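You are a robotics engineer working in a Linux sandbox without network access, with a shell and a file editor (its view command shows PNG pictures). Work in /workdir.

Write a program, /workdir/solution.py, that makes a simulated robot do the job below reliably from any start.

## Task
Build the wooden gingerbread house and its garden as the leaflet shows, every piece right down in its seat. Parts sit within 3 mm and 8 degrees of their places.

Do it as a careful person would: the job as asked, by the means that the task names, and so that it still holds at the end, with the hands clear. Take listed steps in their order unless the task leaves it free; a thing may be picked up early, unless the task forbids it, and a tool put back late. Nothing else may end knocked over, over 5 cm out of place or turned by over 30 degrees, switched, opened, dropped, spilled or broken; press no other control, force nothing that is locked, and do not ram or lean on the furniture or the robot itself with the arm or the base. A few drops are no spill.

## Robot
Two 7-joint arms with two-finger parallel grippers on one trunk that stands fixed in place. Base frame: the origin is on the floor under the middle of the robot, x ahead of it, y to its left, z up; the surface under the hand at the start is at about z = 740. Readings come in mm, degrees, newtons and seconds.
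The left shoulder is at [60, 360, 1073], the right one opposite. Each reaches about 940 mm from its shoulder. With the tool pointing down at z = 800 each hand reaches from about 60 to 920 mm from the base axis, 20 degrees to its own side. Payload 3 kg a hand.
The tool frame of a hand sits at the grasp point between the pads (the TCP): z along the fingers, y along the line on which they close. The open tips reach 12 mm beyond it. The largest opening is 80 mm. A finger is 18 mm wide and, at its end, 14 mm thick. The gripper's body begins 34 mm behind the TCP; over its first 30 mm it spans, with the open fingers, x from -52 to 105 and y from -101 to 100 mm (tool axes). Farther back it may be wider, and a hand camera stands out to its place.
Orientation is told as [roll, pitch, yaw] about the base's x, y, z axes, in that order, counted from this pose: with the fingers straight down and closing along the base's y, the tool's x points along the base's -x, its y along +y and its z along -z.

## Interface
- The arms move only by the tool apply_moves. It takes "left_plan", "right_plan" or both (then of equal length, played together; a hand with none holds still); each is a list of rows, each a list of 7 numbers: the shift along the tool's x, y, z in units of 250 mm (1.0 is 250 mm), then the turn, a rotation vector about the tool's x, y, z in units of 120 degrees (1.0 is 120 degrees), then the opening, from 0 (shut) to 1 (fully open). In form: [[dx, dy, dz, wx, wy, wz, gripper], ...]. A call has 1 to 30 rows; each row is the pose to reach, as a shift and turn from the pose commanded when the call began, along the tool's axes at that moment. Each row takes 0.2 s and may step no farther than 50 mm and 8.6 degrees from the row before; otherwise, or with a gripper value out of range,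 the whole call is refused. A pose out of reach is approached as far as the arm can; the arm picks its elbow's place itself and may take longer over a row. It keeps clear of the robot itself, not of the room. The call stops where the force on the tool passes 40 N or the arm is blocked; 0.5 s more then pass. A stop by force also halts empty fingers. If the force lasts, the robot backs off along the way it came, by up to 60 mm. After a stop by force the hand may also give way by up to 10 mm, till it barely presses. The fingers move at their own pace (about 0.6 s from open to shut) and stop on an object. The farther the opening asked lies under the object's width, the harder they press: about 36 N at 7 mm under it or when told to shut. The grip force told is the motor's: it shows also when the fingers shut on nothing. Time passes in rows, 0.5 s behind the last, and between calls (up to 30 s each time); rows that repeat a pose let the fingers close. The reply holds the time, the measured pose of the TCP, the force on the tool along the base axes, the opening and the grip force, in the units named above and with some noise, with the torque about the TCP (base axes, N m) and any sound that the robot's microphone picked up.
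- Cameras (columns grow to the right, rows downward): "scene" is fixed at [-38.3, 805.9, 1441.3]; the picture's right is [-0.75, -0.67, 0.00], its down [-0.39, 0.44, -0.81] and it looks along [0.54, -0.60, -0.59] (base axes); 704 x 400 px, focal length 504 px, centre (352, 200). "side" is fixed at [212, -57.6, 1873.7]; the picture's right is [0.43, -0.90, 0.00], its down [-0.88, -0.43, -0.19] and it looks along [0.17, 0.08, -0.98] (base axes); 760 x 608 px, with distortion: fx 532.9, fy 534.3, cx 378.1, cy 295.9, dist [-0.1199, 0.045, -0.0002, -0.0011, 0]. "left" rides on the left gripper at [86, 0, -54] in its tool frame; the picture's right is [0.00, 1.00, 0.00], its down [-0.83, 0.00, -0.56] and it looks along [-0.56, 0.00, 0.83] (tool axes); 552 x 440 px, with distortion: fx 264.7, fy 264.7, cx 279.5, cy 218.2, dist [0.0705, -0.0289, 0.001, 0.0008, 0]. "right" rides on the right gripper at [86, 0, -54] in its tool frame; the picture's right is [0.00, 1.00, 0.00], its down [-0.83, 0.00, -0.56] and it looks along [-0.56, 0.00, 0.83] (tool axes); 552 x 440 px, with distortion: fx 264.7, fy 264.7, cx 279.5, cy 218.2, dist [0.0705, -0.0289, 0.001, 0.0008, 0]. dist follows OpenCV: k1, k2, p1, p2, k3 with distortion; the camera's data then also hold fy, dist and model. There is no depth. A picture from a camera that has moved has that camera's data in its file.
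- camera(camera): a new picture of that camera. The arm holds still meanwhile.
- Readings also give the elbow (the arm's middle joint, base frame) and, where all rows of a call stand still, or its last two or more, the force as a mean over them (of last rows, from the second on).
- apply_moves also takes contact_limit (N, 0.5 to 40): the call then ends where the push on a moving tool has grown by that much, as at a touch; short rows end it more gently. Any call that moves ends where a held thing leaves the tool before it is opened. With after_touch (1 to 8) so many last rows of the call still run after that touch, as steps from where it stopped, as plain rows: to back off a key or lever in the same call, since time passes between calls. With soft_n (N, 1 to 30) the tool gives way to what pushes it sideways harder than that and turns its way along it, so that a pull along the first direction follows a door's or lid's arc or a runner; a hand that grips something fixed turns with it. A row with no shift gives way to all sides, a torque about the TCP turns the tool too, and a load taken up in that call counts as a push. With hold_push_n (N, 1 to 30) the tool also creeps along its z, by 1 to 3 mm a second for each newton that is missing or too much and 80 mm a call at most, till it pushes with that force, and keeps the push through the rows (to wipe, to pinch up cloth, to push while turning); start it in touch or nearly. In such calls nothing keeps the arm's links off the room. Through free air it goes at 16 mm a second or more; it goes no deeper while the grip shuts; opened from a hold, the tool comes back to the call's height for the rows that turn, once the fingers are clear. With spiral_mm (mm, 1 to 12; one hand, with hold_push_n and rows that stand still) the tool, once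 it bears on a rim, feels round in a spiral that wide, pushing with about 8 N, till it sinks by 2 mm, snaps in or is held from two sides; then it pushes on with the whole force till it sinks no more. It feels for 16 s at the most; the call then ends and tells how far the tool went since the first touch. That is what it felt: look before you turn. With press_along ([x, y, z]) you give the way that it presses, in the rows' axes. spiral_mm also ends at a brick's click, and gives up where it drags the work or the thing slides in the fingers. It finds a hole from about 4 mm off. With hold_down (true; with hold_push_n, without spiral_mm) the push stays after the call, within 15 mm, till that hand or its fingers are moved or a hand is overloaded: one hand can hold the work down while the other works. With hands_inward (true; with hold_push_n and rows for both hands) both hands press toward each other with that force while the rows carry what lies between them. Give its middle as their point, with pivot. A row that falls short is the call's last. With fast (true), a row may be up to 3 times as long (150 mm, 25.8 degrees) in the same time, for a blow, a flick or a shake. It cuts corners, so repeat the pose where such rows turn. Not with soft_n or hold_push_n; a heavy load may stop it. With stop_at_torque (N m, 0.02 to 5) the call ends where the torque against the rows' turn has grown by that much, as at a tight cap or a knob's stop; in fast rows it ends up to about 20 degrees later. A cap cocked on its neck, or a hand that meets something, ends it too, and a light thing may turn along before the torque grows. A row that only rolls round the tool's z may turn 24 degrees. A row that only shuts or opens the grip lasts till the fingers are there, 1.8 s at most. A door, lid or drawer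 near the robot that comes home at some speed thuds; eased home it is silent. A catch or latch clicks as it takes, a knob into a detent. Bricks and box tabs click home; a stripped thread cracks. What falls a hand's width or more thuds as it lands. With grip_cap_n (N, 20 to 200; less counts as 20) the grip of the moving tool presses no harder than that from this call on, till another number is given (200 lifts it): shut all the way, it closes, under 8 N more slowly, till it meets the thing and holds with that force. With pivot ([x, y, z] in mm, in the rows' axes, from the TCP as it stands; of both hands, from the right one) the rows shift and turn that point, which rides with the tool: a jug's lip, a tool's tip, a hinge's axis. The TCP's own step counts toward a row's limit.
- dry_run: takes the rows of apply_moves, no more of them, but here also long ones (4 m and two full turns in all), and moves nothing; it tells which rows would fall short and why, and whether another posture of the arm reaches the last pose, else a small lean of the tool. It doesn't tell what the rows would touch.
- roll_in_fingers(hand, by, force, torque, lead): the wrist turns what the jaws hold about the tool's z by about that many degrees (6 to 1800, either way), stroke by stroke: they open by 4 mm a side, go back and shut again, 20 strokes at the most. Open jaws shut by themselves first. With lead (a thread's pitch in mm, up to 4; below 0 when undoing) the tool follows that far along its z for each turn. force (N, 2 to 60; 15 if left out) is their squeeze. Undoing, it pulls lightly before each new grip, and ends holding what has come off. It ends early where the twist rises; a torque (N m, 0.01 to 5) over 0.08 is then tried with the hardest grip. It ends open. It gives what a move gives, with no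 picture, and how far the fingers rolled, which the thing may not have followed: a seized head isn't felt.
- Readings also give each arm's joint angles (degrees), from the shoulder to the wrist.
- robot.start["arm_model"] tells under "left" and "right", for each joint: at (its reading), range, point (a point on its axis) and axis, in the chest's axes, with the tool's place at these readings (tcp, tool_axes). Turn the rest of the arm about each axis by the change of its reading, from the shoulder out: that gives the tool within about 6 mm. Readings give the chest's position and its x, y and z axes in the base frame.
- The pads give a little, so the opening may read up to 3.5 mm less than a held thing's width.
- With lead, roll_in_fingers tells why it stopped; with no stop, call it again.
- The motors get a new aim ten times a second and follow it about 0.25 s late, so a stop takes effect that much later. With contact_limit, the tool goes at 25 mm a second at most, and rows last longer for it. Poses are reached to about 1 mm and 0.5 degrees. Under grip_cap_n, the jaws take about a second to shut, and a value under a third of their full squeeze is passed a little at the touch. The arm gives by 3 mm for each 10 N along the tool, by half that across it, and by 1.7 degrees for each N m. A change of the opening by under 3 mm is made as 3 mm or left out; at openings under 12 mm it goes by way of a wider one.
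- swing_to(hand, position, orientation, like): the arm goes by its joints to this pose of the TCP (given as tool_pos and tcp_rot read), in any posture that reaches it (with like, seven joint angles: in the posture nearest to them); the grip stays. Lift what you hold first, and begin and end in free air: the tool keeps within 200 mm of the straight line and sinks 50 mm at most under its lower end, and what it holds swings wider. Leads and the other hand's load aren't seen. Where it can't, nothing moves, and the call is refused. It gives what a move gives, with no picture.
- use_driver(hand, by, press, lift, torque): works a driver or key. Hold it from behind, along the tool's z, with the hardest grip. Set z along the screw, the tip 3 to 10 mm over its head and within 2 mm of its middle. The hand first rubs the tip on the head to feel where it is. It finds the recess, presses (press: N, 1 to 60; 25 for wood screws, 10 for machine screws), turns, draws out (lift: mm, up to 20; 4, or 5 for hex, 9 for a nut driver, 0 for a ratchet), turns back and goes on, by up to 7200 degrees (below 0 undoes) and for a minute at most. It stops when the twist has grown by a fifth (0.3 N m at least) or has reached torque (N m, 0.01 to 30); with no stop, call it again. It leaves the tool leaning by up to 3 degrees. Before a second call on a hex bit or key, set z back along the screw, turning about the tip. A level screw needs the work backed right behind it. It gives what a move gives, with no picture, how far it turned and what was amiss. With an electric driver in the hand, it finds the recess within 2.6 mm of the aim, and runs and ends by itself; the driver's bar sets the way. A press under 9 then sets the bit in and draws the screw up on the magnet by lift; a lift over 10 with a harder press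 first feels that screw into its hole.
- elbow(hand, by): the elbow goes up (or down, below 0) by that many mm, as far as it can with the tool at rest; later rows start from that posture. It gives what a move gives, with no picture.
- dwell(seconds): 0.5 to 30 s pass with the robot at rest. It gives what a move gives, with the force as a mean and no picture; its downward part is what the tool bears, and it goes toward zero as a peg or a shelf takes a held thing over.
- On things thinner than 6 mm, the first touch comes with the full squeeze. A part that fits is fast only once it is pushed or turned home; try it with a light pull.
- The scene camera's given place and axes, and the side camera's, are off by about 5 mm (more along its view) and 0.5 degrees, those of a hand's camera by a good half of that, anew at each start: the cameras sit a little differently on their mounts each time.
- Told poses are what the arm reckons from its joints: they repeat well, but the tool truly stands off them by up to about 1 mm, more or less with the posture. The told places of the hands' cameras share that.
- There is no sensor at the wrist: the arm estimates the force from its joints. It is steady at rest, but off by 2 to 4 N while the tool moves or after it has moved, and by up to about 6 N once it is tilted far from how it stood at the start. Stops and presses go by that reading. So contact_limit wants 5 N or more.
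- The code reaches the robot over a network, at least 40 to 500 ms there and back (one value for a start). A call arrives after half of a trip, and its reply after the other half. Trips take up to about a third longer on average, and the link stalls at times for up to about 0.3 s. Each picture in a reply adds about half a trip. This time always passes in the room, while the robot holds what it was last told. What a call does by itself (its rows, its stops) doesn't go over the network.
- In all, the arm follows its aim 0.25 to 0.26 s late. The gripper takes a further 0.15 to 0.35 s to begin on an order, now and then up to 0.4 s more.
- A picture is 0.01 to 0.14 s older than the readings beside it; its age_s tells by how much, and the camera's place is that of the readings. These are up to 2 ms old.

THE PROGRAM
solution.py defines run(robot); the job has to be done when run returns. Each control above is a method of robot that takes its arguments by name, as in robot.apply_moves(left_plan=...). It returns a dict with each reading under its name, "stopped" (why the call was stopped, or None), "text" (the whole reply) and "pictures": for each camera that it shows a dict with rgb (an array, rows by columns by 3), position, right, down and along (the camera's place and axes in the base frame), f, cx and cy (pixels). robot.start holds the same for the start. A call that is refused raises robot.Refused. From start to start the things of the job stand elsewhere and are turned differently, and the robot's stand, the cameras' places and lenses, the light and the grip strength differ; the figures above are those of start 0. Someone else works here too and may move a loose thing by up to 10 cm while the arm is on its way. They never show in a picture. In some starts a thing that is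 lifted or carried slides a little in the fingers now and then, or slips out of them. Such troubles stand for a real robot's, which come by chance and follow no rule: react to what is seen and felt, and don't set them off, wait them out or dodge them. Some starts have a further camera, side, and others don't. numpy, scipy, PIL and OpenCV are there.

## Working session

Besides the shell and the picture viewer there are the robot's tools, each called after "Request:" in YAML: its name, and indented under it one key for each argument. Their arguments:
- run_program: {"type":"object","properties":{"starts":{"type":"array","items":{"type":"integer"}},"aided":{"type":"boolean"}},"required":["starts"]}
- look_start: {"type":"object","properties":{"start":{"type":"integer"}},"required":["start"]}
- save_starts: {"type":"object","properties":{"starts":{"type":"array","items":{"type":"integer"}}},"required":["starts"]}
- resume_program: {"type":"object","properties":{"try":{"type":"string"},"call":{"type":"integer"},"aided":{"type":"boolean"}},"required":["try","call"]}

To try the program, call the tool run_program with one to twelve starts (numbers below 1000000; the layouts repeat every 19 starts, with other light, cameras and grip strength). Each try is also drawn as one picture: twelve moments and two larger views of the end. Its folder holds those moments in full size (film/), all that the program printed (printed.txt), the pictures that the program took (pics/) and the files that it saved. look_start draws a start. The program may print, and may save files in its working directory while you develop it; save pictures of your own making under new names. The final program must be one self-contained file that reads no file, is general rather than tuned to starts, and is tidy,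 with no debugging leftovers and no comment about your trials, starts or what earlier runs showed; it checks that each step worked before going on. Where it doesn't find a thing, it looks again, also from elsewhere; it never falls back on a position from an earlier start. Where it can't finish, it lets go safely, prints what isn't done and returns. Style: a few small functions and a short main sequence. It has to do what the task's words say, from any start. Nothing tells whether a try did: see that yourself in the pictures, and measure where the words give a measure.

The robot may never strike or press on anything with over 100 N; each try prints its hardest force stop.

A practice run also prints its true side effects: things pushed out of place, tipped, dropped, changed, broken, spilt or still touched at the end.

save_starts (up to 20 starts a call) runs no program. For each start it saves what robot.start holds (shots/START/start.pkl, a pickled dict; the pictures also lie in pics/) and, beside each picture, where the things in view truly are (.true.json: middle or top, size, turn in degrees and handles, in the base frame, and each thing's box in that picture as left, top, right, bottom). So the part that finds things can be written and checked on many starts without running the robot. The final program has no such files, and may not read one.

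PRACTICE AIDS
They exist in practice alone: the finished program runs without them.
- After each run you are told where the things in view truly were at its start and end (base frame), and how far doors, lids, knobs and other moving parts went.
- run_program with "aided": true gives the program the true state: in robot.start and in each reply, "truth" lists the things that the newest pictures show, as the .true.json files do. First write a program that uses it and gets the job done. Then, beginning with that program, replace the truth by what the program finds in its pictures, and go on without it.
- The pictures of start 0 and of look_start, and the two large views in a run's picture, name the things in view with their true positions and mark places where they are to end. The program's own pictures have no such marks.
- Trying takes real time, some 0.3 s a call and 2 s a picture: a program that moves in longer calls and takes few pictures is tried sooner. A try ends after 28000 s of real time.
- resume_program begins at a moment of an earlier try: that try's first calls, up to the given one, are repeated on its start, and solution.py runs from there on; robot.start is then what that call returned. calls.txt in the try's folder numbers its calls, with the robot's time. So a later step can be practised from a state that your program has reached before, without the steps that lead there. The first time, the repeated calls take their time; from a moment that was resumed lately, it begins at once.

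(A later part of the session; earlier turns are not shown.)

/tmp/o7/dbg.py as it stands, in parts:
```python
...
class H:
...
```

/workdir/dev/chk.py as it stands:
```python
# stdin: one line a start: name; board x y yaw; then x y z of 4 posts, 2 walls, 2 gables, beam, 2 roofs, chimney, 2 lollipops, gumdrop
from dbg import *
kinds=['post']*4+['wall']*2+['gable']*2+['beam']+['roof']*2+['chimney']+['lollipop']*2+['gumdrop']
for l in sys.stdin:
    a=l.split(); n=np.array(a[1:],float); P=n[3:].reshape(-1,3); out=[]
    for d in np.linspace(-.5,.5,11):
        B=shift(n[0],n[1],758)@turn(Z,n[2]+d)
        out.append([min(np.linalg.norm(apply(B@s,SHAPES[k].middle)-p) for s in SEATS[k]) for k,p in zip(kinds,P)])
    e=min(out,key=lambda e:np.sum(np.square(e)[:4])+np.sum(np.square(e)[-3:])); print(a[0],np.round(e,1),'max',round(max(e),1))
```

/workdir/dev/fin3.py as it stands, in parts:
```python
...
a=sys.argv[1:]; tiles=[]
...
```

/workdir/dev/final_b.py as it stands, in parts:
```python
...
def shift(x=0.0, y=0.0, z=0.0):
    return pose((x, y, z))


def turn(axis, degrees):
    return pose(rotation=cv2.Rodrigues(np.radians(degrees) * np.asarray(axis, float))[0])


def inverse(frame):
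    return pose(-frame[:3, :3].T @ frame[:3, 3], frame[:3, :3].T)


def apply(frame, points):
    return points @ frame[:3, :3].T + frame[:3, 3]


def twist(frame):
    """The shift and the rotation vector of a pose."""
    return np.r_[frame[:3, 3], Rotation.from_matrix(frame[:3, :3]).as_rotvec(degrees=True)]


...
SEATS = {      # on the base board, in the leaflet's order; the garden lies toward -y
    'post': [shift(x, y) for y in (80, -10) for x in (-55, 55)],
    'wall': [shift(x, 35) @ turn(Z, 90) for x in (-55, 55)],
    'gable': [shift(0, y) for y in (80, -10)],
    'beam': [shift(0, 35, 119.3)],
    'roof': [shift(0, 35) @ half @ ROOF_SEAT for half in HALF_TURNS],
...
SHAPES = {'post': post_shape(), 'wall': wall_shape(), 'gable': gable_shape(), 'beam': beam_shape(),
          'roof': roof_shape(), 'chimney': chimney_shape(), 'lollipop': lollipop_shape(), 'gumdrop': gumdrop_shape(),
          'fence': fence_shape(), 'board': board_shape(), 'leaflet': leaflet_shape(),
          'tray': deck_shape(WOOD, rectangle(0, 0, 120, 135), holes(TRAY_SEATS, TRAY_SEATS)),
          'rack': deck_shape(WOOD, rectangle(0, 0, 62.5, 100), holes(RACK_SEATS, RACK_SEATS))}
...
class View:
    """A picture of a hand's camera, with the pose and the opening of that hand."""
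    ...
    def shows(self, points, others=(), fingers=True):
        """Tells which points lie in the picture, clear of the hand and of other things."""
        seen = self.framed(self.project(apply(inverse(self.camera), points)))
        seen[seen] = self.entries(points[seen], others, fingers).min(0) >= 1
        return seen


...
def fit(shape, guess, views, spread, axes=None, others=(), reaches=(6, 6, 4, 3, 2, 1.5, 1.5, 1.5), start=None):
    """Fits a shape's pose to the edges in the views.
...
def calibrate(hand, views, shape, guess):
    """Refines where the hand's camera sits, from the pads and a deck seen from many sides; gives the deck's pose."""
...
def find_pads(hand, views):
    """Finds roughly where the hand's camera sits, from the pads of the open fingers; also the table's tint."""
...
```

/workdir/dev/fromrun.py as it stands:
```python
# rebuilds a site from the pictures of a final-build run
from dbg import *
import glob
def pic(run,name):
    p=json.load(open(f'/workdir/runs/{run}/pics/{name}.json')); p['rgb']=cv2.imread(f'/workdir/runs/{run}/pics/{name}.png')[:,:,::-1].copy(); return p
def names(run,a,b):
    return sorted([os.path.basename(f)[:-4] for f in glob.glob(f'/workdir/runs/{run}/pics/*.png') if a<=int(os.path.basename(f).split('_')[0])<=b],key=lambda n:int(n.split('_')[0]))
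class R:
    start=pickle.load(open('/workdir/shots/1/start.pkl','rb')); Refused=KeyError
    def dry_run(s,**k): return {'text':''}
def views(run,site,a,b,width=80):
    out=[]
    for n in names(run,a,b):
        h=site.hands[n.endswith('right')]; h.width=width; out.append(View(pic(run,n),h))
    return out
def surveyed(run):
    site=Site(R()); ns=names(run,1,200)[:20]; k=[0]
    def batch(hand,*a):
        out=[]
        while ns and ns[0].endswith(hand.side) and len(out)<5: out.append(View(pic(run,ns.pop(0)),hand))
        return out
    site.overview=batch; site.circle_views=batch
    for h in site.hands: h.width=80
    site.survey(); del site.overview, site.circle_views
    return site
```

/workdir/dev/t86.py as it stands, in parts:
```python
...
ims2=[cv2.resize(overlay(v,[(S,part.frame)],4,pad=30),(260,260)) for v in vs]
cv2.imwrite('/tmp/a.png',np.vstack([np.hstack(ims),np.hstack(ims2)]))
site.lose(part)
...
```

```bash
cd /workdir/dev; export OMP_NUM_THREADS=1; python chk.py <<'E'
62 525 136 12 455 203 787 563 226 787 473 115 787 581 137 787 464 160 801 572 182 801 508 214 822 526 126 822 517 171 883 566 180 868 469 160 868 517 171 908 430 71 791 638 114 791 568 60 762
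63 535 -92 -88 614 -35 787 617 -145 787 524 -37 787 527 -147 787 569 -36 801 572 -147 801 616 -90 822 525 -92 822 572 -91 883 571 -141 868 570 -42 868 571 -91 908 487 12 791 493 -199 791 451 -67 762
64 677 -24 -92 759 28 787 756 -81 787 669 32 787 666 -78 787 714 30 801 710 -80 801 758 -26 822 667 -23 822 714 -25 883 712 -74 868 715 25 868 714 -25 908 636 84 791 629 -128 791 595 6 762
65 601 31 -89 680 87 787 682 -23 787 590 86 787 592 -24 787 635 86 801 637 -24 801 681 32 822 591 30 822 635 31 883 636 -18 868 636 81 868 635 31 908 554 136 791 557 -76 791 554 57 762
E
A="042_start62 525 136 12 042_start63 535 -92 -88 042_start64 677 -24 -92 042_start65 601 31 -89"
python fin3.py $A; cp /tmp/m.png /tmp/m3.png;  python fin2.py $A >/dev/null
```

```text
62 [0.3 0.6 0.2 0.3 0.8 0.7 1.  1.1 1.8 1.  1.8 1.8 0.7 0.9 0.2] max 1.8
63 [0.6 0.6 0.6 0.5 0.6 1.1 1.1 0.4 2.4 1.8 1.7 1.6 0.9 0.5 0.4] max 2.4
64 [0.4 1.1 0.7 1.  0.3 0.2 1.3 0.7 2.4 1.9 2.4 2.4 0.9 0.8 0.3] max 2.4
65 [0.3 0.3 0.2 0.2 0.6 0.6 0.4 0.9 1.7 1.6 1.5 1.7 0.7 0.9 0.5] max 1.7
042_start62 10 [ 0.5  0.1 -0.2] 0° 0.82 | [ 0.6  0.5 -0.4] 0° 0.87 | [ 0.5  0.2 -0.5] 1° 0.85 | [ 0.8 -0.2 -0.6] 1° 0.86 | [-0.2 -0.1 -0.7] 1° 0.77 | [ 0.3 -0.6  0.2] 2° 0.77 |
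042_start63 10 [ 0.6  0.1 -0.2] 0° 0.96 | [ 0.3  0.6 -0.5] 0° 0.96 | [ 0.3 -0.1 -0.4] 1° 0.97 | [ 0.4  0.5 -0.5] 1° 0.96 | [ 0.7 -0.4 -0.8] 1° 0.81 | [ 0.1  0.  -0.7] 0° 0.81 |
042_start64 8 [ 0.2  0.6 -0.8] 1° 0.94 | [-0.1 -0.1 -0.4] 1° 0.95 | [ 0.2 -0.3 -0.4] 0° 0.96 | [ 0.3  0.4 -0.3] 1° 0.96 | [ 0.   0.1 -1. ] 0° 0.80 | [-0.3  0.3 -0.4] 1° 0.78 |
042_start65 10 [ 0.3  0.2 -0.1] 0° 0.93 | [ 0.3 -0.  -0.1] 0° 0.95 | [0.2 0.1 0.1] 0° 0.95 | [-0.2  0.2  0.3] 1° 0.96 | [ 0.1 -0.2 -0.2] 1° 0.77 | [-0.3  0.2 -0.5] 1° 0.78 |
```

View /tmp/m.png

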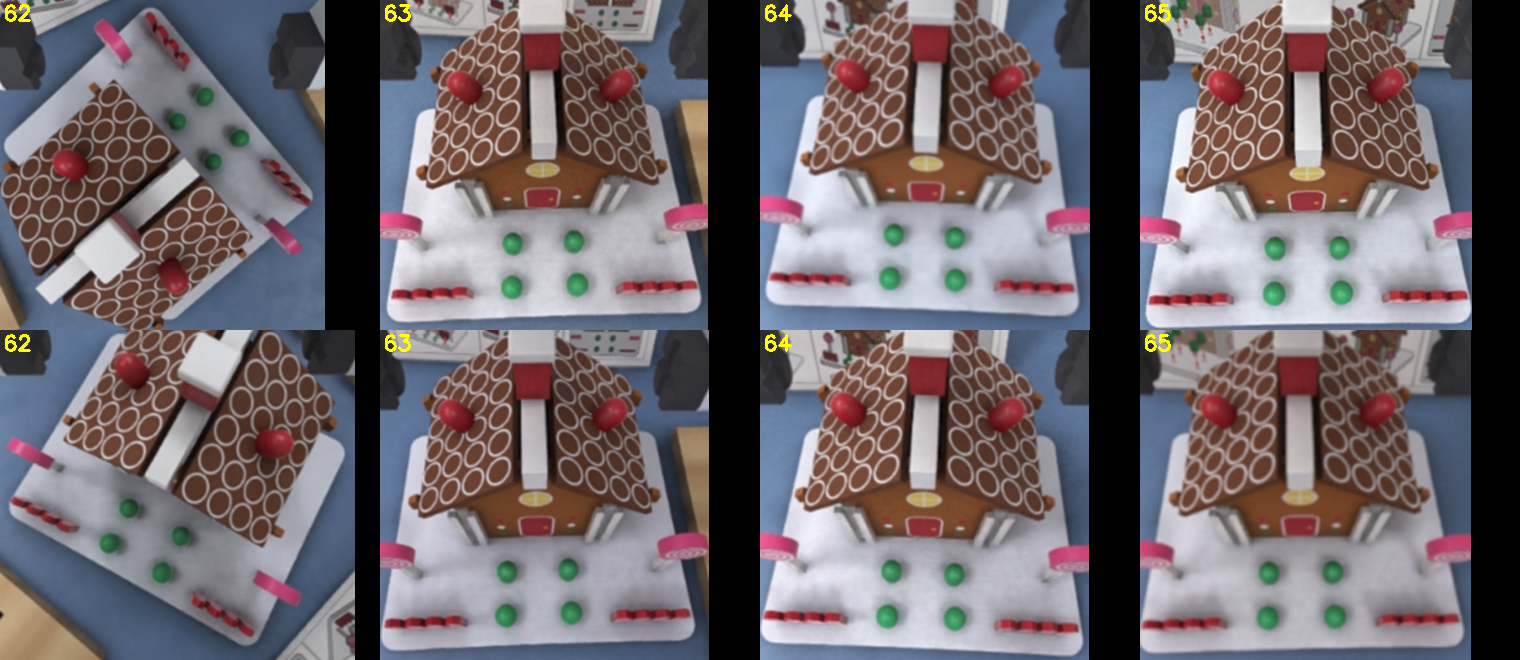

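Request:
run_program:
  starts: [66,67,68]

```text
start 66: the program ran to its end; ended at 1051 s after 782 calls; force stops 0; side effects: none; picture: runs/043_start66/film.png
truly, at the start (base frame, mm): snowy base board middle [610.0, 70.0, 749.0], turned -92.0 degrees; grooved corner post middle [646.0, -116.0, 787.0], turned -91.0 degrees; grooved corner post middle [645.0, -176.0, 787.0], turned -91.0 degrees; grooved corner post middle [644.0, -236.0, 787.0], turned -91.0 degrees; grooved corner post middle [644.0, -296.0, 787.0], turned -91.0 degrees; window wall middle [624.0, 360.0, 788.0], turned -87.0 degrees; window wall middle [674.0, 362.0, 788.0], turned -87.0 degrees; door gable middle [724.0, 364.0, 809.0], turned -87.0 degrees; door gable middle [774.0, 367.0, 809.0], turned -87.0 degrees; white ridge beam middle [439.0, 129.0, 753.0], turned -148.0 degrees; roof panel middle [506.0, 311.0, 756.0], turned -4.0 degrees; roof panel middle [557.0, 532.0, 756.0], turned -180.0 degrees; red chimney middle [489.0, -405.0, 763.0], turned -24.0 degrees; wooden lollipop middle [716.0, -157.0, 791.0], turned -91.0 degrees; wooden lollipop middle [714.0, -257.0, 791.0], turned -91.0 degrees; wooden gumdrop middle [771.0, -24.0, 756.0], turned 19.0 degrees
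truly, at the end (base frame, mm): snowy base board middle [610.0, 70.0, 749.0], turned -92.0 degrees; grooved corner post middle [691.0, 122.0, 787.0], turned -93.0 degrees; grooved corner post middle [688.0, 12.0, 787.0], turned -1.0 degrees; grooved corner post middle [601.0, 125.0, 787.0], turned 178.0 degrees; grooved corner post middle [598.0, 15.0, 787.0], turned -92.0 degrees; window wall middle [647.0, 124.0, 801.0], turned -2.0 degrees; window wall middle [643.0, 14.0, 801.0], turned -1.0 degrees; door gable middle [689.0, 68.0, 822.0], turned -92.0 degrees; door gable middle [599.0, 70.0, 822.0], turned -92.0 degrees; white ridge beam middle [645.0, 69.0, 883.0], turned 88.0 degrees; roof panel middle [647.0, 118.0, 868.0], turned -92.0 degrees; roof panel middle [643.0, 19.0, 868.0], turned -92.0 degrees; red chimney middle [644.0, 68.0, 908.0], turned 178.0 degrees; wooden lollipop middle [568.0, 177.0, 791.0], turned -92.0 degrees; wooden lollipop middle [561.0, -35.0, 791.0], turned -92.0 degrees; wooden gumdrop middle [564.0, 98.0, 762.0], turned 59.0 degrees
Trouble: the fingers missed the gumdrop.
The house and its garden are built.

start 67: the program ran to its end; ended at 1312 s after 806 calls; force stops 0; side effects: none; picture: runs/043_start67/film.png
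truly, at the start (base frame, mm): snowy base board middle [542.0, 90.0, 749.0], turned 176.0 degrees; grooved corner post middle [548.0, -125.0, 787.0], turned -90.0 degrees; grooved corner post middle [548.0, -185.0, 787.0], turned -90.0 degrees; grooved corner post middle [548.0, -245.0, 787.0], turned -90.0 degrees; grooved corner post middle [548.0, -305.0, 787.0], turned -90.0 degrees; window wall middle [530.0, 385.0, 788.0], turned -126.0 degrees; window wall middle [570.0, 356.0, 788.0], turned -126.0 degrees; door gable middle [611.0, 327.0, 809.0], turned -126.0 degrees; door gable middle [651.0, 297.0, 809.0], turned -126.0 degrees; white ridge beam middle [349.0, 59.0, 753.0], turned 173.0 degrees; roof panel middle [384.0, 295.0, 756.0], turned 55.0 degrees; roof panel middle [423.0, 554.0, 756.0], turned -138.0 degrees; red chimney middle [513.0, -383.0, 751.0], turned -149.0 degrees; wooden lollipop middle [618.0, -165.0, 791.0], turned -90.0 degrees; wooden lollipop middle [618.0, -265.0, 791.0], turned -90.0 degrees; wooden gumdrop middle [340.0, 161.0, 756.0], turned 15.0 degrees
truly, at the end (base frame, mm): snowy base board middle [542.0, 90.0, 749.0], turned 176.0 degrees; grooved corner post middle [592.0, 7.0, 787.0], turned -94.0 degrees; grooved corner post middle [482.0, 13.0, 787.0], turned 178.0 degrees; grooved corner post middle [598.0, 96.0, 787.0], turned 177.0 degrees; grooved corner post middle [487.0, 103.0, 787.0], turned -94.0 degrees; window wall middle [595.0, 52.0, 801.0], turned 86.0 degrees; window wall middle [484.0, 58.0, 801.0], turned -93.0 degrees; door gable middle [537.0, 10.0, 822.0], turned -3.0 degrees; door gable middle [542.0, 100.0, 822.0], turned -4.0 degrees; white ridge beam middle [539.0, 54.0, 883.0],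 turned -3.0 degrees; roof panel middle [490.0, 57.0, 868.0], turned 177.0 degrees; roof panel middle [589.0, 53.0, 868.0], turned -3.0 degrees; red chimney middle [539.0, 55.0, 908.0], turned -3.0 degrees; wooden lollipop middle [651.0, 128.0, 791.0], turned 176.0 degrees; wooden lollipop middle [439.0, 141.0, 791.0], turned 176.0 degrees; wooden gumdrop middle [572.0, 135.0, 762.0], turned -111.0 degrees
The house and its garden are built.

start 68: the program ran to its end; ended at 1142 s after 742 calls; force stops 0; side effects: none; picture: runs/043_start68/film.png
truly, at the start (base frame, mm): snowy base board middle [627.0, 135.0, 749.0], turned 175.0 degrees; grooved corner post middle [606.0, -103.0, 787.0], turned -86.0 degrees; grooved corner post middle [610.0, -163.0, 787.0], turned -86.0 degrees; grooved corner post middle [614.0, -223.0, 787.0], turned -86.0 degrees; grooved corner post middle [618.0, -283.0, 787.0], turned -86.0 degrees; window wall middle [569.0, 457.0, 788.0], turned -116.0 degrees; window wall middle [614.0, 435.0, 788.0], turned -116.0 degrees; door gable middle [659.0, 414.0, 809.0], turned -116.0 degrees; door gable middle [704.0, 392.0, 809.0], turned -116.0 degrees; white ridge beam middle [415.0, 189.0, 753.0], turned 133.0 degrees; roof panel middle [431.0, 355.0, 756.0], turned -33.0 degrees; roof panel middle [459.0, 615.0, 756.0], turned -155.0 degrees; red chimney middle [381.0, -140.0, 763.0], turned -57.0 degrees; wooden lollipop middle [679.0, -139.0, 791.0], turned -86.0 degrees; wooden lollipop middle [685.0, -239.0, 791.0], turned -86.0 degrees; wooden gumdrop middle [388.0, -251.0, 756.0], turned 176.0 degrees
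truly, at the end (base frame, mm): snowy base board middle [627.0, 135.0, 749.0], turned 175.0 degrees; grooved corner post middle [674.0, 51.0, 787.0], turned 175.0 degrees; grooved corner post middle [565.0, 61.0, 787.0], turned 175.0 degrees; grooved corner post middle [683.0, 140.0, 787.0], turned -95.0 degrees; grooved corner post middle [573.0, 150.0, 787.0], turned -95.0 degrees; window wall middle [679.0, 95.0, 801.0], turned -95.0 degrees; window wall middle [569.0, 106.0, 801.0], turned -95.0 degrees; door gable middle [620.0, 56.0, 822.0], turned -5.0 degrees; door gable middle [628.0, 145.0, 822.0], turned -5.0 degrees; white ridge beam middle [624.0, 100.0, 883.0], turned 175.0 degrees; roof panel middle [673.0, 95.0, 868.0], turned -5.0 degrees; roof panel middle [574.0, 104.0, 868.0], turned 175.0 degrees; red chimney middle [624.0, 101.0, 908.0], turned 85.0 degrees; wooden lollipop middle [736.0, 170.0, 791.0], turned 175.0 degrees; wooden lollipop middle [526.0, 190.0, 791.0], turned 175.0 degrees; wooden gumdrop middle [661.0, 215.0, 762.0], turned 88.0 degrees
Trouble: the left hand was stopped on its way.
The house and its garden are built.
```

```bash
cd /workdir/dev; export OMP_NUM_THREADS=1; python chk.py <<'E'
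66 610 70 -92 691 122 787 688 12 787 601 125 787 598 15 787 647 124 801 643 14 801 689 68 822 599 70 822 645 69 883 647 118 868 643 19 868 644 68 908 568 177 791 561 -35 791 564 98 762
67 542 90 176 592 7 787 482 13 787 598 96 787 487 103 787 595 52 801 484 58 801 537 10 822 542 100 822 539 54 883 490 57 868 589 53 868 539 55 908 651 128 791 439 141 791 572 135 762
68 627 135 175 674 51 787 565 61 787 683 140 787 573 150 787 679 95 801 569 106 801 620 56 822 628 145 822 624 100 883 673 95 868 574 104 868 624 101 908 736 170 791 526 190 791 661 215 762
E
A="043_start66 610 70 -92 043_start67 542 90 176 043_start68 627 135 175"
python fin3.py $A 043_start68 627 135 175; python fin2.py $A >/dev/null; cp /tmp/m.png /tmp/m2.png
cat > t87.py <<'E'
from fromrun import *
run='041_start58'; B=shift(673,49,758)@turn(Z,-179); hs={'left':H(),'right':H()}; T=[]
allv=[(n,View(pic(run,n),hs[n.split('_')[1]])) for n in names(run,1,420)]
sv={s:[v for n,v in allv[:19] if n.endswith(s)] for s in hs}
for s in hs: find_pads(hs[s],sv[s]); calibrate(hs[s],sv[s],SHAPES['board'],B)
house=[(SHAPES[k],B@s) for k in ('post','wall') for s in SEATS[k]]
for n,v in allv:
    if 265<=int(n.split('_')[0])<=385 and v.shows(apply(B,np.array([[0,35,60.]])),fingers=False)[0]:
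        r=[fit(SHAPES['wall'],B@s,[v],[2,2,3,1,1,1],others=house[:4]+[house[5-k]]) for k,s in enumerate(SEATS['wall'])]
        print(n,*[f'{twist(inverse(B@s)@f)[:3].round(1)} {sh:.2f}' for s,(f,sh) in zip(SEATS['wall'],r)])
        im=cv2.resize(v.image[::-1,::-1,::-1].astype(np.uint8),(345,275)); cv2.putText(im,n,(3,20),0,.7,(0,255,255),2); T.append(im)
T=T[:12]; T+=[T[0]*0]*(-len(T)%4); cv2.imwrite('/tmp/a.png',np.vstack([np.hstack(T[k:k+4]) for k in range(0,len(T),4)]))
E
python t87.py; cmp ../solution.py final_b.py && echo same; grep -n -i -E "#D|note\(|pickle|open\(|start ?[0-9]+" ../solution.py | head
```

```text
66 [0.8 0.6 0.8 0.4 0.3 0.3 1.1 1.1 1.3 1.2 1.7 1.9 0.7 1.  0.5] max 1.9
67 [0.2 0.6 0.8 0.8 0.4 1.1 0.3 0.7 1.9 2.  1.5 1.6 0.8 0.6 0.3] max 2.0
68 [0.8 0.6 0.3 0.2 0.5 0.8 0.8 0.3 1.3 1.5 1.8 1.6 0.9 0.8 0.6] max 1.8
043_start66 10 [-0.   0.3 -0.4] 1° 0.96 | [ 0.2 -0.1 -0.4] 0° 0.96 | [ 0.4 -0.1 -0.3] 1° 0.97 | [ 0.1 -0.2 -0.3] 0° 0.97 | [ 0.4 -0.2 -1.1] 0° 0.82 | [-0.2 -0.  -0.6] 0° 0.79 |
043_start67 10 [-0.3  0.  -0.7] 0° 0.92 | [-0.7 -0.2 -0.9] 0° 0.92 | [-0.7 -0.4 -0.7] 1° 0.97 | [-0.6 -0.6 -0.7] 1° 0.97 | [-0.9 -0.1 -0.7] 1° 0.75 | [-0.6 -0.9 -0.7] 1° 0.76 |
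043_start68 10 [-0.1 -0.1 -0.6] 1° 0.91 | [-0.3 -0.5 -0.2] 0° 0.93 | [ 0.2 -0.1 -0.5] 1° 0.97 | [-0.5 -0.5 -0.5] 1° 0.97 | [ 0.1 -0.4 -0.6] 1° 0.82 | [-0.6 -0.7 -0.4] 1° 0.81 |
043_start68 10 [-0.1 -0.1 -0.6] 1° 0.91 | [-0.3 -0.5 -0.2] 0° 0.93 | [ 0.2 -0.1 -0.5] 1° 0.97 | [-0.5 -0.5 -0.5] 1° 0.97 | [ 0.1 -0.4 -0.6] 1° 0.82 | [-0.6 -0.7 -0.4] 1° 0.81 |
270_left [ 1.2 -0.4 -0.7] 0.88 [ 0.  -0.2 -0.5] 0.44
272_left [ 1.6  0.  -0.6] 0.89 [-0.5  0.  -0.7] 0.48
282_left [ 1.8 -0.4 -0.7] 0.87 [ 1.8 -0.8 -1.4] 0.78
288_left [ 0.1 -0.1  1.5] 0.08 [ 0.1 -0.3 -0.7] 0.78
301_left [-0.6 -0.4 -3.5] 0.76 [-1.2 -0.7 -2.3] 0.87
303_left [-0.9 -0.7 -3.3] 0.80 [-1.4 -1.1 -1.9] 0.87
312_left [-0.1 -0.5 -0.7] 0.79 [-1.1 -0.8 -0.8] 0.91
319_left [-0.2 -0.3 -0.7] 0.63 [-0.1 -0.2 -0.7] 0.64
331_left [ 0.3 -0.9 -2.4] 0.73 [-0.8 -0.6 -1.7] 0.85
333_left [ 0.  -0.6 -2.1] 0.77 [-0.8 -1.1 -1.7] 0.87
343_left [ 0.4 -0.7 -2. ] 0.79 [-0.6 -1.1 -1.6] 0.85
363_left [ 1.4 -1.  -1.2] 0.72 [ 0.3  0.3 -1.8] 0.70
365_left [-0.5 -0.9 -0.3] 0.59 [-1.6  0.4 -0.5] 0.52
373_left [ 1.4 -0.7 -1.2] 0.74 [ 0.   0.5 -1.4] 0.69
same
```

View /tmp/m2.png

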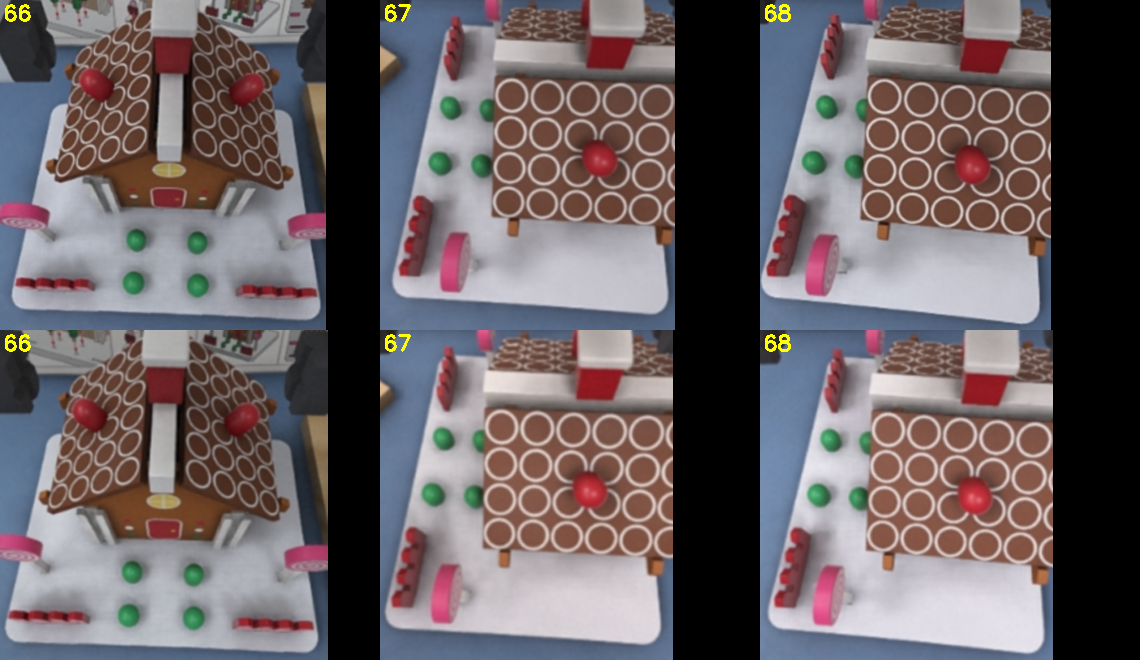

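View /tmp/a.png

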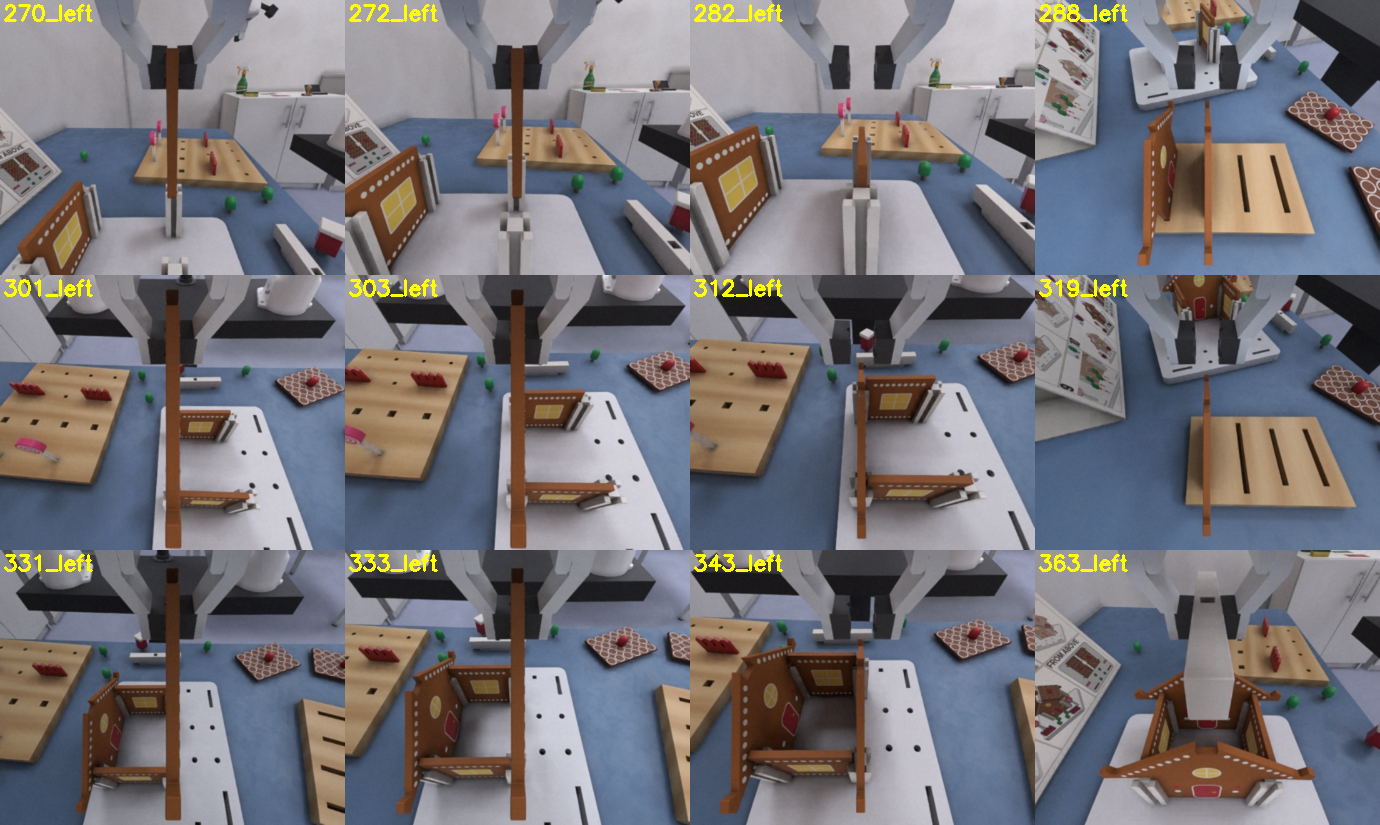

